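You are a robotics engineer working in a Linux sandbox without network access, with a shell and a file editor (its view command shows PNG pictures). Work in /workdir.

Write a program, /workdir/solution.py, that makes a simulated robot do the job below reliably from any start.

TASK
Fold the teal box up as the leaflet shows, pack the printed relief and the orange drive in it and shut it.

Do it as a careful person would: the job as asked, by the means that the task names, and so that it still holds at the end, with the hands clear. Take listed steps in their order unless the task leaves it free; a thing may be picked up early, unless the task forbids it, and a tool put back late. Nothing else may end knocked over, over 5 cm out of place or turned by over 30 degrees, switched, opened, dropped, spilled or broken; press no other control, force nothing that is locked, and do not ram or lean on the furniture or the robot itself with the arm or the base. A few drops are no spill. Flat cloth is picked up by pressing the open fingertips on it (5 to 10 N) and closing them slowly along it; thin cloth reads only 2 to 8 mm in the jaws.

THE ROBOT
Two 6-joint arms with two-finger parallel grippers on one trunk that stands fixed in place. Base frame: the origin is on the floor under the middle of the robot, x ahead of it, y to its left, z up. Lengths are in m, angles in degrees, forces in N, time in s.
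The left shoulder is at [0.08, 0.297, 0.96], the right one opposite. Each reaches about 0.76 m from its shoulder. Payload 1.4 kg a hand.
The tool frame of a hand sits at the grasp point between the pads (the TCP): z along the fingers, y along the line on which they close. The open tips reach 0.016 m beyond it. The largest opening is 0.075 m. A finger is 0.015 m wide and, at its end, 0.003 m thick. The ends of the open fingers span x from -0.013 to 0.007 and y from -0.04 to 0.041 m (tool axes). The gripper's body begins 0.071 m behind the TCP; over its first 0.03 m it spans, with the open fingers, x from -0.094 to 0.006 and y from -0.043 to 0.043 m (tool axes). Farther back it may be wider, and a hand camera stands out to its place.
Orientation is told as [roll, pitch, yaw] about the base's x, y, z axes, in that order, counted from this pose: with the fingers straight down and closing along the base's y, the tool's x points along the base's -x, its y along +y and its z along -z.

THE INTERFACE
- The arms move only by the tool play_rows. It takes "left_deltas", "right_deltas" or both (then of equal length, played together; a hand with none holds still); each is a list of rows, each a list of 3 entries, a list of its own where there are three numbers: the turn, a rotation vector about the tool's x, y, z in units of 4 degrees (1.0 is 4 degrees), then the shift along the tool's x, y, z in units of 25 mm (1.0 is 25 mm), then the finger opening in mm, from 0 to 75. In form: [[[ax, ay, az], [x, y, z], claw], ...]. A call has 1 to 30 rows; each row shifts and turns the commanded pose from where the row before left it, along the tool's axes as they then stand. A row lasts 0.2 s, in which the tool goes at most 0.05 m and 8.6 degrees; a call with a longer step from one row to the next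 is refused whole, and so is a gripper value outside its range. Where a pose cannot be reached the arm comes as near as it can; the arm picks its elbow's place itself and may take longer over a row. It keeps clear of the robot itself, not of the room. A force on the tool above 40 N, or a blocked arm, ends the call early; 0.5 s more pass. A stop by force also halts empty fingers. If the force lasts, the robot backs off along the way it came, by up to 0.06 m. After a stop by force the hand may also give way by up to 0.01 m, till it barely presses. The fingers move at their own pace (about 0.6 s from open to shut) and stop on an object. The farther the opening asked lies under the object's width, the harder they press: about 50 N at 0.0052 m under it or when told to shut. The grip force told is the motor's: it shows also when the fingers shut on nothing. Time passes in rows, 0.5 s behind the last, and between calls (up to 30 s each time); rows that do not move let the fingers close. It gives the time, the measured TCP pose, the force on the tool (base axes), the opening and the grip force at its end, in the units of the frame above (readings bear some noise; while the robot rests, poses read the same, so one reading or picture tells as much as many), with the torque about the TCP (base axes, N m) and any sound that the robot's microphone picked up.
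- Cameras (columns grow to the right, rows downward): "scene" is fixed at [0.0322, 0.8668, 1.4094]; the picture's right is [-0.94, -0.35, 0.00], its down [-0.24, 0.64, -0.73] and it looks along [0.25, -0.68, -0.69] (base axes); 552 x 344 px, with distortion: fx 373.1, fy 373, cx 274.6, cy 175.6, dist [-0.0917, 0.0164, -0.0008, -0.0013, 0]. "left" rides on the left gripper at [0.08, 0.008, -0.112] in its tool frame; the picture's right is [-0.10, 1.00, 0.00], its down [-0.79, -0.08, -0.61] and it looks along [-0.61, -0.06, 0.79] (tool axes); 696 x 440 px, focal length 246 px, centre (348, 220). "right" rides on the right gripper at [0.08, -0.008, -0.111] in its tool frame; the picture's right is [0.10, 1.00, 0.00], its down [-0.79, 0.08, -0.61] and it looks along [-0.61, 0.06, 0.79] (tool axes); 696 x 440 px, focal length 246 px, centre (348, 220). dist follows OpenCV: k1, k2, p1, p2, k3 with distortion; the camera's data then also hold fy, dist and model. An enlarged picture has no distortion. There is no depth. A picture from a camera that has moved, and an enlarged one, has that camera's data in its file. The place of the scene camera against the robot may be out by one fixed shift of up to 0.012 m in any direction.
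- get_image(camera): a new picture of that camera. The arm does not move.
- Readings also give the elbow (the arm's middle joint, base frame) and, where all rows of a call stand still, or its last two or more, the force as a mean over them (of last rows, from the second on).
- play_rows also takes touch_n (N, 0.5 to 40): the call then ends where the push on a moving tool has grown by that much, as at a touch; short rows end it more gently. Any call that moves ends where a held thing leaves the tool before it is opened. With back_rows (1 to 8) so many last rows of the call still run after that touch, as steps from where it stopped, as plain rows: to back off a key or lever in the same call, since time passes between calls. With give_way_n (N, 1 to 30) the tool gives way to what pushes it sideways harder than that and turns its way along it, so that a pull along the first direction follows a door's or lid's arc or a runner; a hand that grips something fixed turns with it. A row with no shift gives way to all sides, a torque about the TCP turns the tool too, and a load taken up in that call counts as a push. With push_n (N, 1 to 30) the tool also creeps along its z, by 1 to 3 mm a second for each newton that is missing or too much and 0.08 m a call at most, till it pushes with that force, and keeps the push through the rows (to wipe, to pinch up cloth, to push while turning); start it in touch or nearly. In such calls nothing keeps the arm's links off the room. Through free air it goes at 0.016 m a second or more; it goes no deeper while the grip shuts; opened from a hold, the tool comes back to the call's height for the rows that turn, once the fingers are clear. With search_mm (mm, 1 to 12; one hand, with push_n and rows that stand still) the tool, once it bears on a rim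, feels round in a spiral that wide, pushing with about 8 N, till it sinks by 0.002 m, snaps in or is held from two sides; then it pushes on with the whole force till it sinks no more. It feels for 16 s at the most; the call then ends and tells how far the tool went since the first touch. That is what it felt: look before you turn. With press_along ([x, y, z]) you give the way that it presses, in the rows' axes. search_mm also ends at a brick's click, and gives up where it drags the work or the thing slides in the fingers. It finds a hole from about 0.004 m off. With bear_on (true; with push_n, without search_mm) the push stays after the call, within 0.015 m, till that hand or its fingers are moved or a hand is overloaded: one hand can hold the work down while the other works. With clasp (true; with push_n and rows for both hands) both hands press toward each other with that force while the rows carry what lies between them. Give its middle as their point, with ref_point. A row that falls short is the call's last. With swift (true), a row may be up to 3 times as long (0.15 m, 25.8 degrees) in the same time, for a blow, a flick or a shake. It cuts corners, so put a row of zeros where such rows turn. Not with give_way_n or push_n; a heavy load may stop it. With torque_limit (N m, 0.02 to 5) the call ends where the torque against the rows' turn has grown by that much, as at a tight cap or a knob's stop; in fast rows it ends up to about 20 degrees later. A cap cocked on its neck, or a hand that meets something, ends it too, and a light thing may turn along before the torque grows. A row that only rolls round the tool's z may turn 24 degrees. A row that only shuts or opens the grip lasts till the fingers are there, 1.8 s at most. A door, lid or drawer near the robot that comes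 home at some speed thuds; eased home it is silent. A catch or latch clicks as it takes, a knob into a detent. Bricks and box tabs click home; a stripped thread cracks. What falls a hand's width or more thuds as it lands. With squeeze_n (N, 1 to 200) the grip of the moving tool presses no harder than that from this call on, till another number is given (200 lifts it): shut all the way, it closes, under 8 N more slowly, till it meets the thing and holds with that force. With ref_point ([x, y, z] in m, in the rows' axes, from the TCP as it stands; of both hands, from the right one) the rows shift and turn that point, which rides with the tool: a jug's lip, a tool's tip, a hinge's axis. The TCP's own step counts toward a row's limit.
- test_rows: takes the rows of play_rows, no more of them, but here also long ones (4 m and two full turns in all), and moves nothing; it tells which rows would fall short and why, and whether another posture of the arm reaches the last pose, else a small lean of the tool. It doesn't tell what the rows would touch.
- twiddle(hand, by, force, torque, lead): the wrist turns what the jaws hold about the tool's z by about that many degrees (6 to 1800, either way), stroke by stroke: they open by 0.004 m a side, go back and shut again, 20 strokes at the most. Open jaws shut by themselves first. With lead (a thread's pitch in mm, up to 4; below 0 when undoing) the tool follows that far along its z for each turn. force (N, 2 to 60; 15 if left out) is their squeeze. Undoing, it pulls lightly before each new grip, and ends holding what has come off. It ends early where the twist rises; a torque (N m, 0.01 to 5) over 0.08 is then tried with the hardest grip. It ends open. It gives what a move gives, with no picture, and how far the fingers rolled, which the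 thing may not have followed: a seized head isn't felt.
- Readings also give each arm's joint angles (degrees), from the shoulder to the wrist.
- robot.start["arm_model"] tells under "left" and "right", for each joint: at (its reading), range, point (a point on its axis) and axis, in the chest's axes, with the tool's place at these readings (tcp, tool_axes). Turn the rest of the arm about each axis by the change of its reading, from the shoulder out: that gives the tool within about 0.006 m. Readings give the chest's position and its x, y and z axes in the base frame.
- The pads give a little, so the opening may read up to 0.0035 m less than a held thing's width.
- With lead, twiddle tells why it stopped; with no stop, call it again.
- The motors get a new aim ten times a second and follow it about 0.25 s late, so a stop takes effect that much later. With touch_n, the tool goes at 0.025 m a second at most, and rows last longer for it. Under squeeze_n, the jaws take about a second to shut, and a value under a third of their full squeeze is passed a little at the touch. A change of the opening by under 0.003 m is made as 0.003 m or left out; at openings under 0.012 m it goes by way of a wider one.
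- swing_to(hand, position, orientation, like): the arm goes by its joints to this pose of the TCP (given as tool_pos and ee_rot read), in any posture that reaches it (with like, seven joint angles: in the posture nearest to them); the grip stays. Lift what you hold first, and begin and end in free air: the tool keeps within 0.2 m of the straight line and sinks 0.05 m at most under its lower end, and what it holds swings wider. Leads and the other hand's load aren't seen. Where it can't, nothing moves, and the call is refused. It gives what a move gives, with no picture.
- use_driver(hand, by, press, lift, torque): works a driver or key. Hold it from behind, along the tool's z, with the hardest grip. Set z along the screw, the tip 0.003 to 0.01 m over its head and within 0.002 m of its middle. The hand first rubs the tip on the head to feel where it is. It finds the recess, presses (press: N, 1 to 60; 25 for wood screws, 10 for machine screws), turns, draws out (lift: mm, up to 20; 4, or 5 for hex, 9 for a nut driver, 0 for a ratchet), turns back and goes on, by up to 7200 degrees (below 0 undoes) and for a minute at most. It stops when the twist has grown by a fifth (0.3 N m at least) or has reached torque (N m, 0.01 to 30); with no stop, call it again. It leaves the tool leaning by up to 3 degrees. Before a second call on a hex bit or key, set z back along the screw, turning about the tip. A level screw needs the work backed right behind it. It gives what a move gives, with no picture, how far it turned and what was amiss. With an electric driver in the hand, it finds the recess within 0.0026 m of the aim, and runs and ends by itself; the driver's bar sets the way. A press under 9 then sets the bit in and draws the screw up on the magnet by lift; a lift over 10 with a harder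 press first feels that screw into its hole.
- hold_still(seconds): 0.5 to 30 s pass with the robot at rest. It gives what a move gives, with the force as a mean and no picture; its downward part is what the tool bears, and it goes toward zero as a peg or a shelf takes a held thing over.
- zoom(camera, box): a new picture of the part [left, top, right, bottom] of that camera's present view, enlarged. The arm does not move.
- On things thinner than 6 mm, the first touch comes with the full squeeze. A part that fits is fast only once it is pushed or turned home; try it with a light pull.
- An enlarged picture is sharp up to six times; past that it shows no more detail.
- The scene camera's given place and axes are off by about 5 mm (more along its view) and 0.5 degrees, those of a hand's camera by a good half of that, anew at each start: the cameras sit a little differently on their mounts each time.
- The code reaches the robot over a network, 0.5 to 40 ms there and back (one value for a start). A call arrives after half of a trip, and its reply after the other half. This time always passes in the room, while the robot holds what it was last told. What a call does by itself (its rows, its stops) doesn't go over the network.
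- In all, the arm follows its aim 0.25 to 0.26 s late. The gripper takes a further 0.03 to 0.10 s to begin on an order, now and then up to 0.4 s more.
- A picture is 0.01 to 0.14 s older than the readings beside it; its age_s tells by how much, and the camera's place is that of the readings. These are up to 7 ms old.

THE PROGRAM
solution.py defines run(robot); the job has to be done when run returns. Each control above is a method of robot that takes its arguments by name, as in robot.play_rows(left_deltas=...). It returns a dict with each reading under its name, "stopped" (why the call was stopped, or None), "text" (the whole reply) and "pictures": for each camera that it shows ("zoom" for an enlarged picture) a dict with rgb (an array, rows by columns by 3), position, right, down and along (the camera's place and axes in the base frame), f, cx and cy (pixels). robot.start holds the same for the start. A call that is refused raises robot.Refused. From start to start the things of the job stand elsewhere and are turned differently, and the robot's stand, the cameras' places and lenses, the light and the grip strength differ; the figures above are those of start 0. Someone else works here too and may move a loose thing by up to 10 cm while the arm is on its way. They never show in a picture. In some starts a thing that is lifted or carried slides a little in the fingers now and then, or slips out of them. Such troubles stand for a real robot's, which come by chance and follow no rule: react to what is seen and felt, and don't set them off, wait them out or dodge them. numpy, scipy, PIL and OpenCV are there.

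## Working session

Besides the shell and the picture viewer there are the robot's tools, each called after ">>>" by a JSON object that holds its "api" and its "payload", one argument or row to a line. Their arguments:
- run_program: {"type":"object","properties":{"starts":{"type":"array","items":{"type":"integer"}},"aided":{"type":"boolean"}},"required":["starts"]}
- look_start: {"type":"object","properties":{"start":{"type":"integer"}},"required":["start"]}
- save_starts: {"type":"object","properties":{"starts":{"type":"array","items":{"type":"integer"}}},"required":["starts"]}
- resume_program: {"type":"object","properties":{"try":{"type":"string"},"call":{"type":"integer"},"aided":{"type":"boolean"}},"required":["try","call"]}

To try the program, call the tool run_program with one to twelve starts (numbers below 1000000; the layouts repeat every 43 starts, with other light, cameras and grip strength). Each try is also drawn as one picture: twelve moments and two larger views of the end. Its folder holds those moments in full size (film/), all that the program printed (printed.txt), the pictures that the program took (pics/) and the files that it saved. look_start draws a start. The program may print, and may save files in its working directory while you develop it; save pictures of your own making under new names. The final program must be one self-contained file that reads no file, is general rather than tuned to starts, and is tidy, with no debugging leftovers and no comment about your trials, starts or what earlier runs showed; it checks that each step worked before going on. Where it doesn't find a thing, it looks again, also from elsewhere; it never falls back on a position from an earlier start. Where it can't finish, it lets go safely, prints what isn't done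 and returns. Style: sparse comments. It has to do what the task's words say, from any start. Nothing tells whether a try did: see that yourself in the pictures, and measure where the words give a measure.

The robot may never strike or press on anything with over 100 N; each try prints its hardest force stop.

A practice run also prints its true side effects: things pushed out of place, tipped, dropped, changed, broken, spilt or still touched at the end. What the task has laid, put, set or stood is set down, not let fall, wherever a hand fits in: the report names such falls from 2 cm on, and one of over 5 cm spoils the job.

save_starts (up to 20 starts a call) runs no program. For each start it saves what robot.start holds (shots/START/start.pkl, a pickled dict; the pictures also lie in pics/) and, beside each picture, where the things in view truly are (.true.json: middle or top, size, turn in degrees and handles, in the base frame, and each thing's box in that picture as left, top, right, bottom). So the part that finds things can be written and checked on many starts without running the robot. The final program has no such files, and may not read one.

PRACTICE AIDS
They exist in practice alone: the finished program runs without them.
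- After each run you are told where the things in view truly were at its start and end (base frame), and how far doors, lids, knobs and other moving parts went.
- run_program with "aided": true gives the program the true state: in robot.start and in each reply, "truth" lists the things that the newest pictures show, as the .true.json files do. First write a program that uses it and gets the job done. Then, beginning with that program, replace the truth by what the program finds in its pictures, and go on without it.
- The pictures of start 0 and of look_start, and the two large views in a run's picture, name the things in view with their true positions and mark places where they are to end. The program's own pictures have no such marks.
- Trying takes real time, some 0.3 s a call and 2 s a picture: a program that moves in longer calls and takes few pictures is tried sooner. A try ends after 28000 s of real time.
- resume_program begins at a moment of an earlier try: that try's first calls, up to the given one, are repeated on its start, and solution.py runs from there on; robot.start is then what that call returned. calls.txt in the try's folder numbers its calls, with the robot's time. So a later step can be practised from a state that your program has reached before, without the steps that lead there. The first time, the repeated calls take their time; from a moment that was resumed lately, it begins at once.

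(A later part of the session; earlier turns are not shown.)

```bash
cd /workdir; cat src/g_fold.py src/h_front.py
```

```text
from f_stage import *


class Folder(Stager):
    """The hand moves that bend the card."""

    def pin(self, arm, u, v, press, lean=35, roll=0, brace=0, height=3):
        """Holds the card down with the shut fingertips."""
        options = [self.facing(arm, apply(self.box, [u, v, height]), lean + k, 0, -roll * arm.side) for k in (0, -5, 5, -10, 10, -15, 15, -20)]
        T = next((T for T in options if arm.margin(aim(T, 0, -press * Z), raised(T, 90)) > 4), options[0])
        self.travel(arm, raised(T, 90), 0)
        self.go(arm, raised(T, 10))
        self.settle(arm, 3)
        self.go(arm, raised(T, -3), aim(T, 0, -press * Z), aim(T, 0, -press * Z - brace * self.box[:3, 1]), pace=4)

    def land(self, c, d, roll, height, gap=75):
        self.go(c.arm, c.tips(-d, height, roll, gap))
        self.settle(c.arm)
        self.go(c.arm, c.tips(-d, 7, roll, gap), pace=9)

    def let_go(self, c, d, roll):
        gap = c.arm.opening
        way = ((roll, 10, 20, 12), (roll, 20, 35, 10), (roll - 4, 65, 70, 8), (roll / 2, 75, 75, 6))
        self.go(c.arm, *[c.tips(-d, 3, r, min(gap + wide, 75), (0, -force), shut=min(gap + wider, 75)) for r, wide, wider, force in way],
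                c.tips(-d, 4, 7, 75, (0, -2)), c.tips(-d, 12, 0, 75))

    def catch(self, c, length, attempt, d=17, press=23):
        """Lifts a flat flap by friction on its edge, with the outer tip just down on the table."""
        arm, origin, gap = c.arm, c.origin, length + d
        squeeze, drop = ((16, 2.2), (14, 2.7), (17, 1.8), (13, 3.1))[attempt % 4]
        if self.ground.support(apply(self.box, [origin + length * c.way])) < -15:
            drop += 2
        tilt = -atan2(drop, gap + 6)
        self.land(c, d, tilt, 14, gap + 6)
        self.go(arm, *[c.tips(-d, 3, tilt, gap + 6, (0, -force)) for force in (0, 5, press)], pace=2)
        inner, outer = c.where()
        c.origin = origin + (inner + [d, -3]) @ [c.way, Z]
        tilt = -atan2(2 * drop - (inner - outer)[1], gap + 3)
        self.go(arm, c.tips(-d, 3, tilt, gap + 6, (-5, -press)), *[c.tips(-d, 3, tilt, gap, (-5, -press), shut=length)] * 4, squeeze_n=squeeze)
        self.note(c, 'sq')
        c.origin = origin + (c.where()[0] + [d, -3]) @ [c.way, Z]
        self.go(arm, *[c.tips(-d, 3, roll, arm.opening, (-5, -press), shut=length) for roll in (0, 3, 6, 9, 12, 15, 18, 21, 24)])
        self.note(c, 'roll')
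        self.let_go(c, d, 24)
        c.origin = origin

    def pinch(self, c, length, angle, end, seconds, press=22, top=28):
        """Bends a flap further: one tip bears on the box, the other pad gets under the edge, the hand rolls."""
        arm, origin, d = c.arm, c.origin, min(69 - length * cos(angle), 0.78 * c.room)
        gap = d + length * cos(angle) + 1.5 * sin(angle)

        def bear(roll, gap, shut=None, force=press):
            return c.tips(-d, 3, roll, gap, (0, -force), shut=shut)

        self.land(c, d, -1, length * sin(angle) + 12)
        self.go(arm, bear(-1, 75, force=0), bear(-1, 75, force=5), bear(-1, 75), *[bear(-1, gap, gap - 8)] * 4, pace=2, squeeze_n=5)
        self.note(c, 'sq')
        c.origin = origin + (c.where()[0] + [d, -3]) @ [c.way, Z]
        lever = d + np.clip(arm.opening - gap, -6, 6)
        height = length * sin(angle) - 1.5 - 1.5 * cos(angle) + arm.opening * sin(1)
        way = []
        for roll in (*np.linspace(2, top, 9), top):
            rise = min(lever * sin(roll) + height + 1.5 * cos(roll), 0.9 * length)
            gap = lever * cos(roll) + np.sqrt(length ** 2 - rise ** 2) + 1.5 * sin(angle) - 1 - 2.5 * roll / top
            way.append(bear(roll, min(gap, arm.opening), gap))
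        self.go(arm, *way, squeeze_n=14)
        self.note(c, 'roll')
        if rise > 0.82 * length and end > top + 90:
            last = (lever * sin(end) + 1.5) / sin(end - top) - 2
            self.go(arm, *[bear(top, g) for g in np.linspace(gap, min(last, gap), 7)], squeeze_n=20)
            self.note(c, 'over')
        self.hold(seconds if rise > 0.82 * length else 2)
        self.let_go(c, d, top)
        c.origin = origin

    def overfold(self, c, length, angle, end, seconds, crush=0, press=18):
        """Closes the jaws over a standing flap, to lay it in past the upright."""
        edge = length * cos(angle) + 1.5
        d = min(68 - edge, c.room)

        def bear(roll, gap, force=press):
            return c.tips(-d, 3, roll, gap, (0, -force))

        self.land(c, d, 0, length + 10)
        self.go(c.arm, bear(0, 75, 0), bear(0, 75), pace=2, squeeze_n=30)
        path = []
        for a in np.linspace(93, end, int((end - 93) / 7) + 2):
            s, z = 0.72 * length * ray(a) + 1.5 * ray(a - 90) + [d, -1.5]
            roll = min(a - 88, 28, atan2(z, s))
            path.append((roll, (d * sin(a) + 1.5 + 1.5 * cos(a)) / sin(a - roll)))
        self.go(c.arm, *[bear(0, gap) for gap in np.arange(d + edge, d + 3, -5)], *[bear(*k) for k in path])
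        self.note(c, 'overfold')
        if crush and d > 53:
            self.crush(c, crush, seconds)
        else:
            self.hold(seconds)
        self.go(c.arm, *[bear(roll, gap + 6, 10) for roll, gap in path[:2:-2]], bear(8, 70, 8), c.tips(-d, 8, 0, 75))

    def crush(self, c, press, seconds):
        """Leans on the laid-in flap with the outer tip alone."""
        gap, reach = c.arm.opening, c.where()[1] - [0, 1.5]
        way = [c.tips(*([0, 1.5] + norm(reach) * ray(atan2(*reach[::-1]) + k)), roll, gap - k / 3, (-0.21 * press, -press), outer=True)
               for k, roll in ((4, 26), (9, 22), (15, 16), (20, 10))]
        self.go(c.arm, *way)
        self.note(c, 'crush')
        self.hold(seconds)
        self.note(c, 'held')
        self.go(c.arm, *way[2::-1])

    def crease(self, name):
        """The crease of a flap that one hand can raise, and the flap's length."""
        if name == 'top':
            length = 40.3 if self.angle('inner') > self.angle('top') + 10 else 47.1
            return Crease(self, self.left, [-12, length - 176.6], [0, -1], -1, room=36), length
        s = -1 if name[-1] == '-' else 1
        at, way, flip, length = {'side': ([81.5 * s, 30], [s, 0], s, 41.8), 'wing': ([77.1 * s, 221], [s, 0], -s, 33.5),
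                                 'flap': ([0, 292.5], [0, 1], 1, 32)}[name[:4]]
        return Crease(self, self.left, at, way, flip), length

    def flap_need(self, name):
        c, length = self.crease(name)
        way = [c.tips(length - 69, 3, -3, 75, (0, -22)), c.tips(-44, 3, 28, 50, (0, -22))]
        return self.need(c.arm, way, c.origin + (length + 14) * c.way + np.outer([-15, 15], np.cross(Z, c.way)))

    def gauge(self, name):
        """Looks how far up a flap stands. The inner wall hangs on two creases, and either may give."""
        if name != 'top':
            self.look(self.left, (name, 0, 110))
            return self.angle(name)
        self.look(self.left, [dict(zip(pair, (0.9 * a, 0.1 * a))) for a in range(0, 120, 3) for pair in (('top', 'inner'), ('inner', 'top'))])
        return self.angle('top', 'inner')

    def raise_flap(self, name, wanted, enough, end, seconds, crush=0):
        """Bends a flap again and again until it stays up."""
        view, folds, place = self.crease(name)[0], 0, self.box[:2, 3]
        self.lift(view.arm, 70)
        self.travel(view.arm, view.tips(-35, 75, 0, 75))
        for attempt in range(27):
            angle = self.gauge(name)
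            c, length = self.crease(name)
            if angle >= (enough if folds else wanted) or folds == 4 or attempt == 26:
                break
            if norm(self.box[:2, 3] - place) > 25 and not self.suits(self.flap_need(name)):
                raise Trouble('the box has slid away')
            if angle < 6:
                self.catch(c, length, attempt)
            elif angle < 48:
                self.pinch(c, length, angle, min(end, 135), seconds)
            else:
                self.overfold(c, length, angle, min(end + 4 * folds * (end > 150), 170), min(seconds * (1 + folds), 25), crush)
                folds += 1
            self.go(c.arm, raised(c.arm.goal, 50), view.tips(-35, 75, 0, 75))
        if angle < enough - 4:
            raise Trouble('the %s does not stay up' % name.strip('+-'))

    def push_ear(self, arm, su, sv, angle, end, seconds, r=36):
        """Sweeps an ear inward with the shut fingers."""
        side, v = self.angle('side+' if su > 0 else 'side-'), sv * Y
        up, inward = su * cos(side) * X + sin(side) * Z, cos(side) * Z - su * sin(side) * X

        def at(a, tilt=0, back=0):
            # The tip starts low and ahead of the finger; a push higher up would bend the side instead.
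            early = max(cos(a), 0)
            hinge = np.array([81.5 * su, 83.2 * sv, 1.5]) + (14 - 7 * early) * up
            p = apply(self.box, hinge + r * (cos(a) * v + sin(a) * inward) + (6 + back) * (sin(a) * v - cos(a) * inward))
            T = self.facing(arm, p, lean, -np.clip(wrap(sv * 90 + flat(self.box)[2] - arm.bearing(p)), -104, 104))
            return pose(p, rot(self.box[:3, 1], -tilt * early) @ T[:3, :3])

        for lean in (0, 8, 16, 24, 32, 40):
            if arm.margin(*map(at, (angle, 90, end))) > 5:
                break
        tilt = next((k for k in (12, 8, 4) if su < 0 and arm.margin(at(angle, k)) > 3), 0)
        start = at(angle, 0, 18 + 34 * cos(angle) * max(su * (inv(self.box) @ at(0))[0, 0], 0))
        self.travel(arm, raised(start, 60), 0)
        self.go(arm, start)
        self.settle(arm, 2.5)
        self.go(arm, *[at(a, tilt) for a in np.linspace(angle, end, int((end - angle) / 10) + 2)])
        self.note(None, 'ear %d %d' % (lean, tilt))
        self.hold(seconds)
        self.go(arm, *map(at, np.linspace(end, 60, 6)), raised(at(60), 85))

    def fold_ears(self, sv, wanted, end, seconds):
        arm = self.left if sv > 0 else self.right
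        helper, names = self.other(arm), [('back ear' if sv > 0 else 'front ear') + k for k in '+-']
        self.lift(arm, 120)
        self.park(arm)
        self.pin(helper, 0, -105 * sv, 12, 35, 10)
        for su, name in zip((1, -1), names):
            for attempt in range(3):
                if self.angle(name) < wanted:
                    self.push_ear(arm, su, sv, self.angle(name), min(end + 5 * attempt, 170), seconds * (1 + attempt))
                    self.look(arm, (name, 0, 120))
        self.lift(helper, 100)
        if min(map(self.angle, names)) < wanted - 8:
            raise Trouble('an ear does not stay in')
from g_fold import *


def on_front(front, top, inner, r, off=0):
    """A point of the inner wall, r from its hinge, across the front crease."""
    return [0, 1.5] + 42.9 * ray(front) + 6.8 * ray(front + top) + r * ray(front + top + inner) + off * ray(front + top + inner - 90)


class Builder(Folder):
    """Raises the front wall and rolls the inner wall over the ears."""

    def front_need(self, lean=12):
        c = Crease(self, self.right, [0, -86.6], [0, -1], -1, lean)
        way = [c.tips(-45, 72, -45, 70), c.tips(-7, 10, 0, 10, (0, -20)), c.tips(-7, 80, 0, 0), c.tips(30, 130, -45, 70)]
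        return self.need(c.arm, way, corners((-15, 15), (-190,), (0,)))

    def chains(self, least):
        """The shapes that the front wall may have taken, the locked one last."""
        fronts = range(least, 80, 6)
        return (combinations(front=fronts, top=(40, 55, 70, 85), inner=(5, 25, 45))
                + combinations(front=fronts, top=(10, 35), inner=(60, 75, 90)) + combinations(front=(90,), top=(83,), inner=(96,)))

    def raise_front(self):
        """Bends the front wall, with the creased inner wall standing on it, until it stays half up."""
        c = Crease(self, self.left, [-12, -86.6], [0, -1], -1, room=46)
        for stroke in range(8):
            front, top = self.angle('front'), self.angle('top')
            if front > min(45 + 3 * self.setbacks, 52):
                return
            self.go(c.arm, c.tips(-30, 100, 0, 75))
            if self.angle('front', 'top', 'inner') < 100:
                self.go(c.arm, c.tips(-4, 80, 0, 75), c.tips(-4, 14, 0, 75))
            self.pinch(c, 42.9 + 6.8 * cos(top), front, 96, 6, top=21 if front > 27 and stroke < 5 and not self.setbacks else 28)
            self.go(c.arm, raised(c.arm.goal, 80), c.tips(-30, 100, 0, 75))
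            self.look(c.arm, combinations(front=range(0, 66, 3), top=(top - 8, top, top + 8)))
        raise Trouble('the front wall does not stay up')

    def anchor(self, c):
        """The outer fingertip lies against the upright wall, which tells where the box is."""
        self.box, c.lead = self.box @ pose((c.where()[1, 0] - 1.5) * c.way), np.zeros(2)

    def work_to(self, c, s, z, *how, within=1.5):
        """Takes the outer tip to a place on the wall, leading the command until it arrives."""
        for _ in range(4):
            self.go(c.arm, c.tips(*([s, z] + c.lead), *how, outer=True), pace=5)
            miss = c.where()[1] - [s, z]
            if abs(miss[0]) < within and miss[1] < 5:
                break
            c.lead = np.clip(c.lead - [1.2, 0.8] * miss, [-12, -9], [12, 0])

    def roll_over(self, c, r=31):
        """The outer finger stands the wall up, the inner one brings the inner wall down over the ears."""
        arm, front, curl = c.arm, self.angle('front'), self.angle('top', 'inner')

        def foot(front, height):
            return [0, 1.5] + height * ray(front) + 1.5 * ray(front - 90)

        def astride(front, height, slope):
            bend = min(slope - front, 90)
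            span = foot(front, height) - on_front(front, bend, slope - front - bend, r, 1.5)
            return *foot(front, height), min(atan2(span[1], span[0]), 0), norm(span)

        self.clicks, start = 0, foot(front, 26) + [5, -5]
        roll, gap = (-45, 70) if curl > 90 else (-55, 75)
        self.go(arm, *[c.tips(*(start + back * ray(90 + roll)), roll, gap, outer=True) for back in (85, 14)])
        self.settle(arm, 2.5)
        self.go(arm, c.tips(*start, roll, gap, outer=True),
                *[c.tips(*foot(a, 26), roll, gap, (a - front) / 7 * ray(a + 90), outer=True) for a in np.linspace(front, 80, 4)],
                *[c.tips(-4, 26, roll, gap, (-6.5, 0), outer=True)] * 3, pace=6, squeeze_n=35)
        self.note(c, 'up')
        if c.where()[1, 1] > 38 or abs(c.where()[1, 0]) > 14:
            raise Trouble('the front wall does not stand up')
        self.anchor(c)
        for height, slope, force in ((26, min(78 + curl, 175), (-6, 0)), (24, 170, (-3, -3)), (20, 185, (-1, -6)), (16, 200, (-1, -7)),
                                     (13, 215, (-1, -7)), (8, 228, (-1, -6))):
            if slope >= min(78 + curl, 175):
                self.work_to(c, *astride(87, height, slope), force)
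                self.note(c, slope)

    def clamp(self, c):
        """Closes the jaws low down on both walls. Rolling the hand lifts the tabs over the floor toward their slots."""
        arm = c.arm

        def low(roll, gap, shut=None, press=2):
            return c.tips(1.5 + c.lead[0], 3.5, roll, gap, (0, -press), outer=True, shut=shut)

        self.work_to(c, 1.5, 3, 0, 31, (0, -5), within=2.5)
        self.note(c, 'low')
        if arm.opening > 39 or c.where()[1, 1] > 16:
            raise Trouble('the inner wall does not come down')
        self.go(arm, *[low(0, gap, gap - 2) for gap in (27, 23, 19, 15, 12, 10)], *[low(0, 10, 0)] * 3, squeeze_n=55)
        self.note(c, 'clamp')
        for _ in range(4):
            if arm.opening > 11.5:
                self.go(arm, *[low(roll, arm.opening, 0) for roll in (-4, -8, -12, -12)])
                self.note(c, 'lift')
            if arm.opening > 11.5:
                gap = arm.opening + 3.5
                self.go(arm, *[low(roll, gap, None, 5) for roll in (-12, -12, -6, 0, 1, 1)], *[low(0, gap - 5, 0)] * 5)
                self.note(c, 'again')
        self.anchor(c)
        if self.clicks < 2:
            self.go(arm, *[low(0, 10, 0, press) for press in (2, 2, 6, 10, 14, 14, 14)], squeeze_n=14)
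            self.note(c, 'eased')
        self.go(arm, c.tips(-8, 4, 0, arm.opening), *[c.tips(-18, 6, 0, 30)] * 3, c.tips(-18, 70, 0, 30))

    def seat(self, arm, u):
        """Presses on the wall's top, so that the tabs click into their slots."""
        self.pin(arm, u, -82, 20, 8, height=45)
        self.note(None, 'seat %s' % apply(inv(self.box), arm.tip()[:3, 3]))
        self.lift(arm, 85)

    def fold_front(self):
        arm = self.right
        self.lift(arm, 120)
        self.park(arm)
        if 'front' in self.angles:
            self.travel(self.left, Crease(self, self.left, [-12, -86.6], [0, -1], -1).tips(-30, 110, 0, 75))
            self.look(self.left, self.chains(0))
        if self.angles.setdefault('front', 0) < 10:
            self.raise_flap('top', 70, 66, 145, 3)
        self.raise_front()
        lean = next((k for k in (0, 6, 12) if arm.margin(*[moved(self.box, p) for p in self.front_need(k)[1]]) > 10), 18)
        c, seats = Crease(self, arm, [0, -86.6], [0, -1], -1, lean), [-40, 40, 0]
        self.pin(self.left, 0, 70, 19, 18, 24, 3)
        self.travel(arm, c.tips(85, 95, -35, 52))
        self.look(arm)
        for _ in range(7):
            if self.angle('front') < 80:
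                self.roll_over(c)
                self.clamp(c)
                self.angles.update({'front ear+': 90, 'front ear-': 90, 'side+': 88, 'side-': 88})
            else:
                self.seat(arm, seats.pop())
            self.go(arm, c.tips(20, 100, -20, 52))
            self.look(arm, self.chains(36))
            if self.angle('front') > 80:
                self.angles.update(front=89.5, top=83, inner=96)
                if self.clicks >= 2 or not seats:
                    self.lift(self.left, 100)
                    return
        raise Trouble('the front wall does not lock')
```

```bash
cd /workdir; cat src/f_stage.py src/j_job.py src/d_eyes.py
```

```text
from e_things import *


class Stager(Handler):
    """Slides the box to where a step can be done. A need is a hand, its key poses, and spots that it lands on."""

    def need(self, arm, way, spots=((0, 0, 0),)):
        return arm, [moved(inv(self.box), point) for point in way], spots

    def slacks(self, B, needs):
        x, y, yaw = flat(B)
        yield min(32 - abs(y - 140), 3 * (12 - abs(yaw)))
        yield min(self.ground.room(self.card(B)) - 4, self.ground.support(apply(B, corners((-60,), (-87, 130), (0,)))))
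        for _, _, spots in needs:
            yield self.ground.room(apply(B, spots))
        for arm, way, _ in needs:
            for point in way:
                yield arm.margin(moved(B, point))

    def best_place(self, needs):
        best = (-np.inf, None)
        places = corners(range(330, 450, 10), (140, 122, 158), (0, 4, -4, 8, -8))
        for B in (planar(*p) for p in sorted(places, key=lambda p: norm((p - [381, 140, 0]) * [1, 2.5, 9]))):
            least = np.inf
            for slack in self.slacks(B, needs):
                least = min(least, slack)
                if least <= best[0] + 1:
                    break
            else:
                best = (least, B)
            if best[0] >= 12:
                break
        return best

    def suits(self, need):
        return min(self.slacks(self.box, [need])) > 0

    def stage(self, *needs, within=None):
        """Meets the first need, and if it can the later ones too."""
        if not within and self.suits(needs[0]):
            return
        for count in sorted({len(needs), min(len(needs), 2), 1}, reverse=True):
            slack, goal = self.best_place(needs[:count])
            if slack > 6:
                break
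        for _ in range(8):
            if abs(wrap(flat(goal)[2] - flat(self.box)[2])) > 60:
                self.drag(goal)
        for attempt in range(8):
            off = flat(goal) - flat(self.box)
            near = np.abs([off[0], off[1] / 2, 3 * wrap(off[2])]).max() < (within or 20) + 2 * attempt
            if near and min(self.slacks(self.box, needs[:count])) > min(slack - 5, 0) - attempt / 2:
                return
            self.drag(goal)
        raise Trouble('the box does not slide into place')

    def holds(self):
        """Ways to take the box along: a pose of the left hand, and how hard it presses (not at all where it grips a side)."""
        sides = [(s, self.angle('side+' if s > 0 else 'side-')) for s in sorted((1, -1), key=lambda s: s * self.box[0, 0])]
        for (s, angle), lean, flip in itertools.product(sides, (0, 15, 30), (-1, 1)):
            if angle > 70:
                c = Crease(self, self.left, [81.5 * s, 20], [s, 0], flip, lean)
                yield c.tips(*(26 * ray(angle) - 1.5 * ray(angle - 90)), angle - 90, 3)[0], 0
            elif angle < 3:
                # Where the panels' corners meet, the table resists a twist least.
                yield self.box @ pose([77 * s, 108.5, 3], rpy(0, -lean, 90 + 90 * flip)), 19
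        for lean, v in itertools.product((0, 12, 24, 36, 48), (0, 180, 240)):
            yield self.facing(self.left, apply(self.box, [0, v, 3]), lean), 11

    def drag(self, goal):
        """Slides the box toward the goal. Pressing fingertips slip a little in a turn, so they turn farther."""
        arm, hub = self.left, np.array([0, 108.0, 3])
        turn = wrap(flat(goal)[2] - flat(self.box)[2])
        start, end = apply(self.box, hub), apply(goal, hub)
        if abs(turn) > 60:
            turn, end = self.turnabout(start, end, turn)
        steps = np.linspace(0, 1, int(max(norm(end - start) / 12, abs(turn) / 5)) + 2)
        boxes = [planar(*(start + t * (end - start))[:2], flat(self.box)[2] + t * turn) @ pose(-hub[1] * Y) for t in steps]
        self.clear(boxes[::len(boxes) // 10 + 1] + [boxes[-1], goal])
        self.lift(self.right, 120)
        self.park(self.right)
        for T, press in self.holds():
            path = [B @ inv(self.box) @ T for B in boxes]
            path = [pose(P[:3, 3], rot(Z, 0.3 * t * turn * (press > 0)) @ P[:3, :3]) for t, P in zip(steps, path)]
            if press and self.ground.support(np.array(path)[:, :3, 3]) < 15:
                continue
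            if arm.margin(*[aim(P, 0, -press * Z) for P in path[::len(path) // 6 + 1] + path[-1:]], raised(T, 75)) > 6:
                self.lift(arm, 90)
                if press:
                    self.slide(arm, path, 75, press)
                else:
                    self.tow(arm, path)
                self.box = boxes[-1]
                self.overlook(120 if abs(turn) > 10 else 25)
                return
        raise Trouble('the box is out of reach')

    def tow(self, arm, path):
        T, G = path[0], path[-1]
        self.travel(arm, raised(T, 75), 30)
        self.go(arm, raised(T, 26))
        self.settle(arm)
        self.go(arm, T, *[aim(T, 0)] * 4, *path, pace=13, squeeze_n=20)
        self.settle(arm)
        self.go(arm, *[aim(G, 30)] * 3, raised(G, 30), raised(G, 90))

    def turnabout(self, start, end, turn):
        """A box that lies the wrong way round first goes where it has room, then its lid swings past the far side."""
        hubs = corners(range(460, 290, -10), (end[1], end[1] - 20, end[1] + 20), (TABLE + 3,))
        hub = max(hubs, key=lambda p: min(self.ground.room(p[None]) - 240, 3 * (self.ground.support(p[None]) - 70), 10)
                  - abs(p[0] - max(end[0], self.ground.edge + 130)) / 20)
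        return 0 if norm(hub - start) > 40 and abs(turn) > 140 else min(turn % 360 - 40, 55), hub
from i_lid import *


class Job(Closer):

    def prepare(self):
        views = self.find_box()
        self.park(self.right)
        self.calibrate(self.left, views)
        self.park(self.left)
        self.calibrate(self.right, [])
        self.survey()

    def fold_sides(self):
        names = ['side+', 'side-', 'wing+', 'wing-']
        for k, name in enumerate(names[:2]):
            if self.angle(name) < 78:
                self.stage(*map(self.flap_need, names[k:]), self.front_need(), within=None if self.angles else 10)
                self.park(self.right)
                self.raise_flap(name, 84, 82, 138, 8, 20)

    def tuck_ears(self):
        self.stage(self.front_need(), self.flap_need('top'))
        self.fold_ears(1, 88, 163, 4)
        self.fold_ears(-1, 80, 152, 3)

    def build_front(self):
        self.lift(self.left, 120)
        self.park(self.left)
        self.search(self.things)
        self.clear([self.box])
        self.fold_front()

    def crease_lid(self):
        self.lift(self.right, 120)
        self.park(self.right)
        for name, *how in (('wing+', 88, 87, 161, 8), ('wing-', 88, 87, 163, 8), ('flap', 48, 48, 105, 2)):
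            if self.angle(name) < how[0]:
                self.stage(self.flap_need(name), self.flap_need('wing-'), self.pack_need(), *self.lid_needs())
                self.raise_flap(name, *how)

    def slots(self):
        return [self.box @ pose([u, 4, 3], rot(Z, 90)) for u in (33, -33)]

    def pack_need(self):
        return self.need(self.right, [raised(self.grip(self.slots()[0], 35), h) for h in (0, 65)])

    def packed(self, thing):
        u, v, _ = np.abs(apply(inv(self.box), apply(thing.pose, thing.corners)) - [0, 5, 0]).max(0)
        return thing.boxed() and max(u, v) < 73

    def inspect(self):
        """Looks into the box from above."""
        arm = self.left
        self.lift(arm, 130)
        self.travel(arm, self.facing(arm, apply(self.box, [0, 25, 150]), -8), 75)
        self.look(arm)
        pic, inside = self.picture(arm), norm(Ground.GRID - self.box[:3, 3], axis=2) < 75
        for thing in self.things:
            found = thing.find(pic, arm.eye(), inside, 3)
            self.note(None, thing, found)
            if found:
                thing.pose = found[2]
            elif thing.boxed():
                thing.pose = None
        self.park(arm)
        self.search([thing for thing in self.things if thing.pose is None])

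    def pack(self):
        self.stage(self.pack_need(), *self.lid_needs())
        self.inspect()
        for _ in range(12):
            loose = [thing for thing in self.things if not self.packed(thing)]
            if not loose:
                return
            thing = min(loose, key=lambda thing: (not thing.boxed(), thing.pose[0, 3]))
            if not thing.boxed():
                self.locate(thing)
            free = [Q for Q in self.slots() if thing.distance(Q, self.others(thing)) > 3]
            if thing.boxed():
                free.sort(key=lambda Q: norm((Q - thing.pose)[:3, 3]))
                if not self.carry(thing, free[:1], (30, 25, 35), 12):
                    self.pull(thing, free)
            elif not self.carry(thing, free, (30, 35, 25, 40), 58):
                self.shift_aside(thing, [self.box])
                continue
            self.lift(self.right, 120)
            self.park(self.right)
            self.inspect()
        raise Trouble('the things are not in the box')

    def recover(self):
        """Sets down what is held, and draws both hands back."""
        for arm in self.arms[::-1]:
            try:
                arm.goal = arm.tip(arm.meant)
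                if arm is self.right and self.held and arm.opening > 45:
                    self.bring(*self.held, 62)
                    self.put(self.held[0])
                self.held = None
                self.go(arm, *[aim(arm.goal, min(arm.opening + 8, 75))] * 2, arm.goal @ pose(-55 * Z), pace=12)
                self.lift(arm, 150)
                self.park(arm)
            except Trouble as trouble:
                print('While drawing back:', trouble)

    def resume(self):
        """Finds the box again after a mishap."""
        if self.ground and 'back' not in self.angles:
            try:
                self.overlook(120)
            except Trouble as trouble:
                print('While looking for the box:', trouble)

    def work(self):
        steps = [(self.prepare, 'find the box and the things'), (self.fold_sides, 'raise the sides'),
                 (self.tuck_ears, 'fold the ears in'), (self.build_front, 'roll the front wall over'),
                 (self.crease_lid, 'raise the wings and the flap'), (self.pack, 'pack the relief and the drive'),
                 (self.shut, 'shut the lid')]
        for k, (step, _) in enumerate(steps):
            for self.setbacks in range(8):
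                try:
                    if self.setbacks:
                        self.resume()
                    step()
                    break
                except Trouble as trouble:
                    print('Trouble:', trouble)
                    self.recover()
            else:
                print('Not done:', '; '.join(words for _, words in steps[k:]))
                return
        for arm in self.arms:
            self.lift(arm, 130)
            self.park(arm)
        print('The box is folded, packed and shut.')


def run(robot):
    Job(robot).work()
from c_arm import *


class Watcher(Mover):
    """Keeps the box's place and hinge angles up to date from the hand cameras."""

    def __init__(self, robot):
        super().__init__(robot)
        self.box, self.angles, self.ground, self.views = None, {}, None, []

    def picture(self, arm, data=None):
        if not data:
            self.hold(0.5)
            data = self.call('get_image', camera=arm.hand)['pictures'][arm.hand]
        pic = Picture(data)
        for part in arm.shape(arm.opening):
            pic.hide(inv(arm.TIP) @ arm.mount, part)
        if self.ground is None:
            self.views.append((pic, arm, arm.bent()))
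        return pic

    def look(self, arm, options=({},), span=15):
        """options: (hinge, low, high), or a list of possible angles for the hinges that may have moved far."""
        if len(options) == 3:
            options = [{options[0]: a} for a in np.arange(options[1], options[2] + 1, 3)]
        for span in (span, 40, 120):
            pic = self.picture(arm)
            eye = arm.eye()
            fit = CARD.track(pic, inv(self.box) @ eye, self.angles, options, span)
            if fit['count'] >= 35 and fit['share'] >= (0.45 if fit['count'] > 90 else 0.55):
                break
        else:
            raise Trouble('the box is not where it was expected')
        seen = eye @ inv(fit['T'])
        self.box = planar(*flat(seen))
        arm.fix = self.box @ inv(seen)
        arm.goal = arm.tip(arm.meant)
        self.angles = {k: a if 'ear' in k else max(a, 0) for k, a in fit['angles'].items()}
        return fit

    def facing(self, arm, p, lean=0, turn=0, roll=0):
        """A pose with the fingers down at p, leaning away from the arm's foot."""
        return pose(p, rot(Z, arm.bearing(p)) @ rpy(roll, -lean, 0) @ rot(Z, turn))

    def overlook(self, span):
        self.travel(self.left, self.facing(self.left, apply(self.box, [0, 60, 130])), 75)
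        self.look(self.left, span=span)

    def park(self, arm):
        self.travel(arm, self.facing(arm, np.array([290, 430 * arm.side, TABLE + 190])), 75)

    def sight(self, arm, yaws, pic=None):
        """Finds the flat blank anywhere in this hand's picture."""
        pic = pic or self.picture(arm)
        fits = [CARD.refine(pic, inv(B) @ arm.eye(), {}, {}, (16, 12, 9, 6, 4, 3, 2, 2), (40, 40, 30, 5, 5, 8))
                for B in CARD.search(pic, arm.eye(), yaws)]
        return max((f for f in fits if f['count'] > 70 and f['share'] > 0.7), key=lambda f: f['count'], default=None)

    def find_box(self):
        arm = self.left
        yaws, spots = np.arange(-180, 180, 4), [(420, 220), (330, 30), (340, 360), (340, 190)]
        fit = self.sight(arm, yaws, self.picture(arm, self.robot.start['pictures'][arm.hand]))
        self.picture(self.right, self.robot.start['pictures']['right'])
        while not fit:
            if not spots:
                raise Trouble('the flat box is not to be seen')
            self.travel(arm, pose([*spots.pop(), TABLE + 260], rpy(0, -8, 0)), 75)
            fit = self.sight(arm, yaws)
        self.box = planar(*flat(arm.eye() @ inv(fit['T'])))
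        return [(arm.bent(), fit)]

    def calibrate(self, arm, views):
        """Finds the arm's joint and camera errors from views of the flat blank."""
        spots = apply(self.box, [[0, v, 0] for v in range(-60, 200, 20)])
        spot = spots[norm(spots[:, :2] - [380, 170 * arm.side], axis=1).argmin()]
        foot, known = arm.pivots[0] * [1, 1, 0], self.box
        out = unit(spot * [1, 1, 0] - foot)
        for back, height, lean, turn, roll in ((50, 150, 8, 0, 0), (120, 160, 5, 55, 0), (80, 105, 20, 20, -25),
                                               (80, 105, 20, -20, 25), (120, 125, 12, -55, 0)):
            for r in np.arange(min((spot - foot) @ out - back, 370 / max(out[0], 0.8)), 150, -10):
                T = self.facing(arm, foot + r * out + (TABLE + height) * Z, lean, turn, roll)
                if arm.margin(T) > 6:
                    self.travel(arm, T, 75)
                    fit = self.sight(arm, flat(self.box)[2] + np.arange(-12, 13, 3))
                    if fit:
                        views.append((arm.bent(), fit))
                        known = self.adjust(arm, views, known)
                    break
        if len(views) < 3:
            raise Trouble('the %s hand cannot see the box' % arm.hand)
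        if arm is self.left:
            self.box = planar(*flat(known))
        arm.base = self.box @ inv(known)
        arm.goal = arm.tip(arm.meant)

    def adjust(self, arm, views, box):
        """Fits the arm's errors and the box's place, as this arm would read it, to the views."""
        spread = np.array([1, 1, 1, 2.5, 2.5, 2.5, 2, 2, 3, 0.25, 0.25, 0.25, 99, 99, 3, 0.4, 0.4, 99])
        level = planar(*flat(box))
        roots = [np.linalg.cholesky(fit['H'] + 1e-6 * np.eye(6)).T / np.sqrt(fit['count']) / 0.2 for _, fit in views]

        def residuals(x):
            into = inv(level @ shift(x[12:]))
            misfit = [root @ unshift(into @ arm.eye(q, x[:12]) @ inv(fit['T'])) for root, (q, fit) in zip(roots, views)]
            return np.r_[np.ravel(misfit), x / spread]

        x = least_squares(residuals, np.r_[arm.error, np.zeros(6)], loss='soft_l1', f_scale=3).x
        arm.error = x[:12]
        arm.goal = arm.tip(arm.meant)
        return level @ shift(x[12:])

    def angle(self, *names):
        return sum(self.angles.get(name, 0) for name in names)


class Crease:
    """Hand poses in the plane across a crease: s runs outward from it, z up from the table."""

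    def __init__(self, job, arm, at, way, flip, lean=0, room=56):
        self.job, self.arm, self.origin, self.way = job, arm, np.r_[at, 0.0], np.r_[way, 0.0]
        self.flip, self.lean, self.room, self.lead = flip, lean, room, np.zeros(2)

    def tips(self, s, z, roll, gap, force=(0, 0), outer=False, shut=None):
        """Puts the inner (or outer) fingertip at s, z; a positive roll lifts the outer one."""
        across = self.way * cos(roll) + Z * sin(roll)
        R = frame(self.way * sin(roll) - Z * cos(roll), self.flip * np.cross(Z, self.way)) @ rot(Y, -self.lean)
        half = -gap / 2 if outer else gap / 2
        T = self.job.box @ pose(self.origin + s * self.way + z * Z + half * across, R)
        push = self.job.box[:3, :3] @ (force[0] * self.way + force[1] * Z)
        return aim(T, gap if shut is None else shut, push, -half * np.sign(R[:, 1] @ across))

    def where(self):
        """Measured (s, z) of the inner and the outer fingertip."""
        T = inv(self.job.box) @ self.arm.tip()
        half = T[:3, 1] * np.sign(T[:3, 1] @ self.way) * self.arm.opening / 2
        return (T[:3, 3] - self.origin + [-half, half]) @ np.c_[self.way, Z]
```

```bash
cd /workdir; cat src/b_world.py; cat st/limit.py; cat chk.sh mall.sh; grep -n "top\|inner" mock2.py
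```

```text
from b_vision import *


def corners(xs, ys, zs):
    return np.array([(x, y, z) for x in xs for y in ys for z in zs], float)


class Ground:
    """A plan of the table: its near edge, its right end, and how much room there is at each place."""
    CELL, CORNER = 5.0, np.array([50, -700])
    GRID = np.dstack([*(CORNER[:, None, None] + CELL * np.mgrid[:180, :290]), np.full((180, 290), TABLE)])

    def __init__(self, views, box):
        seen = wood = 0
        for pic, T in views:
            px = pic.project(T, self.GRID)
            near = 1 / (1 + (norm(self.GRID - T[:3, 3], axis=2) / 350) ** 4)
            seen, wood = seen + near * sample(pic.shown, px), wood + near * sample(pic.shown * pic.wood, px)
        card = np.zeros(self.GRID.shape[:2], 'u1')
        for outline in CARD.outlines():
            cv2.fillConvexPoly(card, np.int32(self.cells(apply(box, outline)) + 0.5), 1)
        wood, known = wood > 0.55 * seen + 1e-3, (seen > 1e-2) & (card == 0)
        x, y = self.GRID[..., 0], self.GRID[..., 1]

        def begin(region, axis):
            share = (wood & region).sum(axis) / ((known & region).sum(axis) + 5)
            return np.argmax(np.convolve(share > 0.6, np.ones(10), 'valid') > 9)

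        self.edge = x[begin((y > -250) & (y < 450), 1), 0]
        self.end = y[0, begin((x > self.edge + 30) & (x < self.edge + 220), 0)]
        taken = ~wood & (cv2.dilate(card, np.ones((3, 3), 'u1')) == 0) & (x > self.edge + 120) & (y > self.end + 30)
        disc = cv2.getStructuringElement(cv2.MORPH_ELLIPSE, (19, 19))
        blocked = cv2.dilate(cv2.morphologyEx(taken.astype('u1'), cv2.MORPH_OPEN, disc), np.ones((7, 7), 'u1')) & taken
        self.field = self.CELL * (cv2.distanceTransform(1 - blocked, cv2.DIST_L2, 5) - cv2.distanceTransform(blocked, cv2.DIST_L2, 5))

    def cells(self, P):
        return ((np.asarray(P)[..., :2] - self.CORNER) / self.CELL)[..., ::-1]

    def room(self, P):
        """Distance to the leaflet, which leans away."""
        return (sample(self.field, self.cells(P), 200) + 0.4 * (P[:, 2] - TABLE)).min()

    def support(self, P):
        return (P[:, :2] - [self.edge, self.end]).min()


class Thing:
    """A block-shaped thing to pack; its pose has x along its length."""

    def __init__(self, name, size):
        self.name, self.size, self.pose = name, size, None
        length, width, height = size
        self.corners = corners((-length / 2, length / 2), (-width / 2, width / 2), (0, height))
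        self.points = corners(np.linspace(-0.5, 0.5, 13) * length, np.linspace(-0.5, 0.5, 7) * width, (0, height + 5))

    def boxed(self):
        return self.pose[2, 3] > TABLE + 1

    def distance(self, T, P):
        return (np.abs(apply(inv(T), P)[:, :2]) - np.array(self.size[:2]) / 2).max(1).min()

    def evidence(self, pic):
        own = pic.orange
        if self.name == 'drive':
            count, labels = cv2.connectedComponents(own.astype('u1'))
            filled = np.zeros(own.shape, 'u1')
            for k in np.where(np.bincount(labels.ravel()) > 40)[0][1:]:
                cv2.fillConvexPoly(filled, cv2.convexHull(np.argwhere(labels == k)[:, ::-1].astype('i4')), 1)
            own = own | (filled > 0) & ~pic.wood & (pic.teal < 0.5)
        else:
            own = ~(pic.wood | pic.orange | (pic.teal > 0.5))
        return (2 * own.astype('f4') - 1) * pic.shown

    def candidates(self, pic, T, evidence, allowed):
        plan = sample(evidence, pic.project(T, Ground.GRID + self.size[2] / 2 * Z)).astype('f4')
        yaws, scores = np.arange(0, 180, 15), []
        for yaw in yaws:
            shape = np.zeros((41, 41), 'u1')
            px = (self.corners @ rot(Z, yaw).T)[:, 1::-1] / Ground.CELL + 20
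            cv2.fillConvexPoly(shape, cv2.convexHull(np.int32(16 * px)), 1, shift=4)
            pattern = 2 * shape.astype('f4') - cv2.dilate(shape, np.ones((7, 7), 'u1'))
            scores.append(cv2.filter2D(plan, -1, pattern) / np.abs(pattern).sum())
        best = np.max(scores, 0) * allowed
        for _ in range(4):
            i, j = np.unravel_index(best.argmax(), best.shape)
            if best[i, j] > 0.3:
                yield np.r_[Ground.GRID[i, j, :2], yaws[np.argmax(scores, 0)[i, j]]]
                best[max(i - 10, 0):i + 11, max(j - 10, 0):j + 11] = 0

    def find(self, pic, T, allowed, floor=0):
        """The best match of the thing's silhouette: its quality, the share of it in view, and its pose."""
        evidence, found = self.evidence(pic), []

        def cover(p, grow=1.0):
            px = pic.outline(T, apply(raised(planar(*p), floor), self.corners * [(1 + grow) / 2, grow, 1]))
            low = np.clip(px.min(0), 0, 2000).astype(int)
            part = evidence[low[1]:max(int(px[:, 1].max()) + 2, 0), low[0]:max(int(px[:, 0].max()) + 2, 0)]
            mask = np.zeros(part.shape, 'u1')
            if part.size:
                cv2.fillConvexPoly(mask, np.int32(16 * (px - low)), 1, shift=4)
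            return np.array([part[mask > 0].sum(), np.abs(part[mask > 0]).sum(), cv2.contourArea(px)])

        for p in self.candidates(pic, T, evidence, allowed):
            for step in (6, 6, 4, 4, 2, 2, 1, 1):
                p = max((p + step * d for d in corners(*[(0, -1, 1)] * 3)), key=lambda q: cover(q)[0])
            inner, ring = cover(p), cover(p, 1.5) - cover(p, 1.15)
            quality = (inner[0] / (inner[1] + 1) - ring[0] / (ring[1] + 1)) / 2
            if inner[1] > max(0.5 * inner[2], 120):
                found.append((quality, min(inner[1] / inner[2], 1), raised(planar(*p), floor)))
        return max((f for f in found if f[0] > 0.6), key=lambda f: f[0], default=None)
import sys; sys.path.insert(0,'/workdir')
from dev import *
class Quit(Exception): pass
old=Dev.recover;count=[];call=Dev.call
def quit(s):
    count.append(1)
    if len(count)>4: raise Quit()
    old(s)
def timed(s,*a,**k):
    if s.clock>1900: raise Quit()
    return call(s,*a,**k)
def run(robot):
    Dev.recover=quit;Dev.call=timed
    try: Dev(robot).work()
    except Quit: both('QUIT')
python3 mock2.py ${1:-13} $2 2>&1| grep -E "Error|Refused|^time|Trouble|Stopped|line [0-9]+, in|not done" | tail -8
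for s in ${@:-$(seq 0 31)}; do echo $s; done | OMP_NUM_THREADS=1 OPENBLAS_NUM_THREADS=1 xargs -P2 -I{} sh -c 'timeout 250 python3 mock2.py {} > mk/{}.txt 2>&1'
for s in ${@:-$(seq 0 31)}; do echo "$s: drag $(grep -c '>> drag' mk/$s.txt) take $(grep -c '>> take' mk/$s.txt) pull $(grep -c '>> pull' mk/$s.txt) $(grep -E 'Error|Trouble|Not done' mk/$s.txt | sort -u | cut -c1-60| tr '\n' '|') $(grep '^time' mk/$s.txt | sed 's/np.int64//g; s/[(),:{}'"'"']//g' | cut -c1-230)"; done
14:        r=dict(stopped=None,text='',clock=s.t,pictures={})
34:            if not isinstance(sc,tuple) and set(sc[0])=={'top','inner'}:
35:                a=min(b.angle('top','inner')*1.5+25,78);b.angles.update(dict(zip(('top','inner')[::-1 if sys.argv[1]=='8' else 1],(.9*a,.1*a))));continue
36:            if isinstance(sc,tuple): b.angles[sc[0]]=min(max(b.angle(sc[0])*1.5+(90 if 'ear' in sc[0] else 25),sc[1]),sc[2],67 if sc[0]=='lid' else 61 if sc[0]=='flap' else 78 if sc[0]=='top' else 90)
40:                if 'inner' in sc[0]: b.angles.update(front=90,top=85,inner=95);b.clicks+=1
69:        except Stopped:
```

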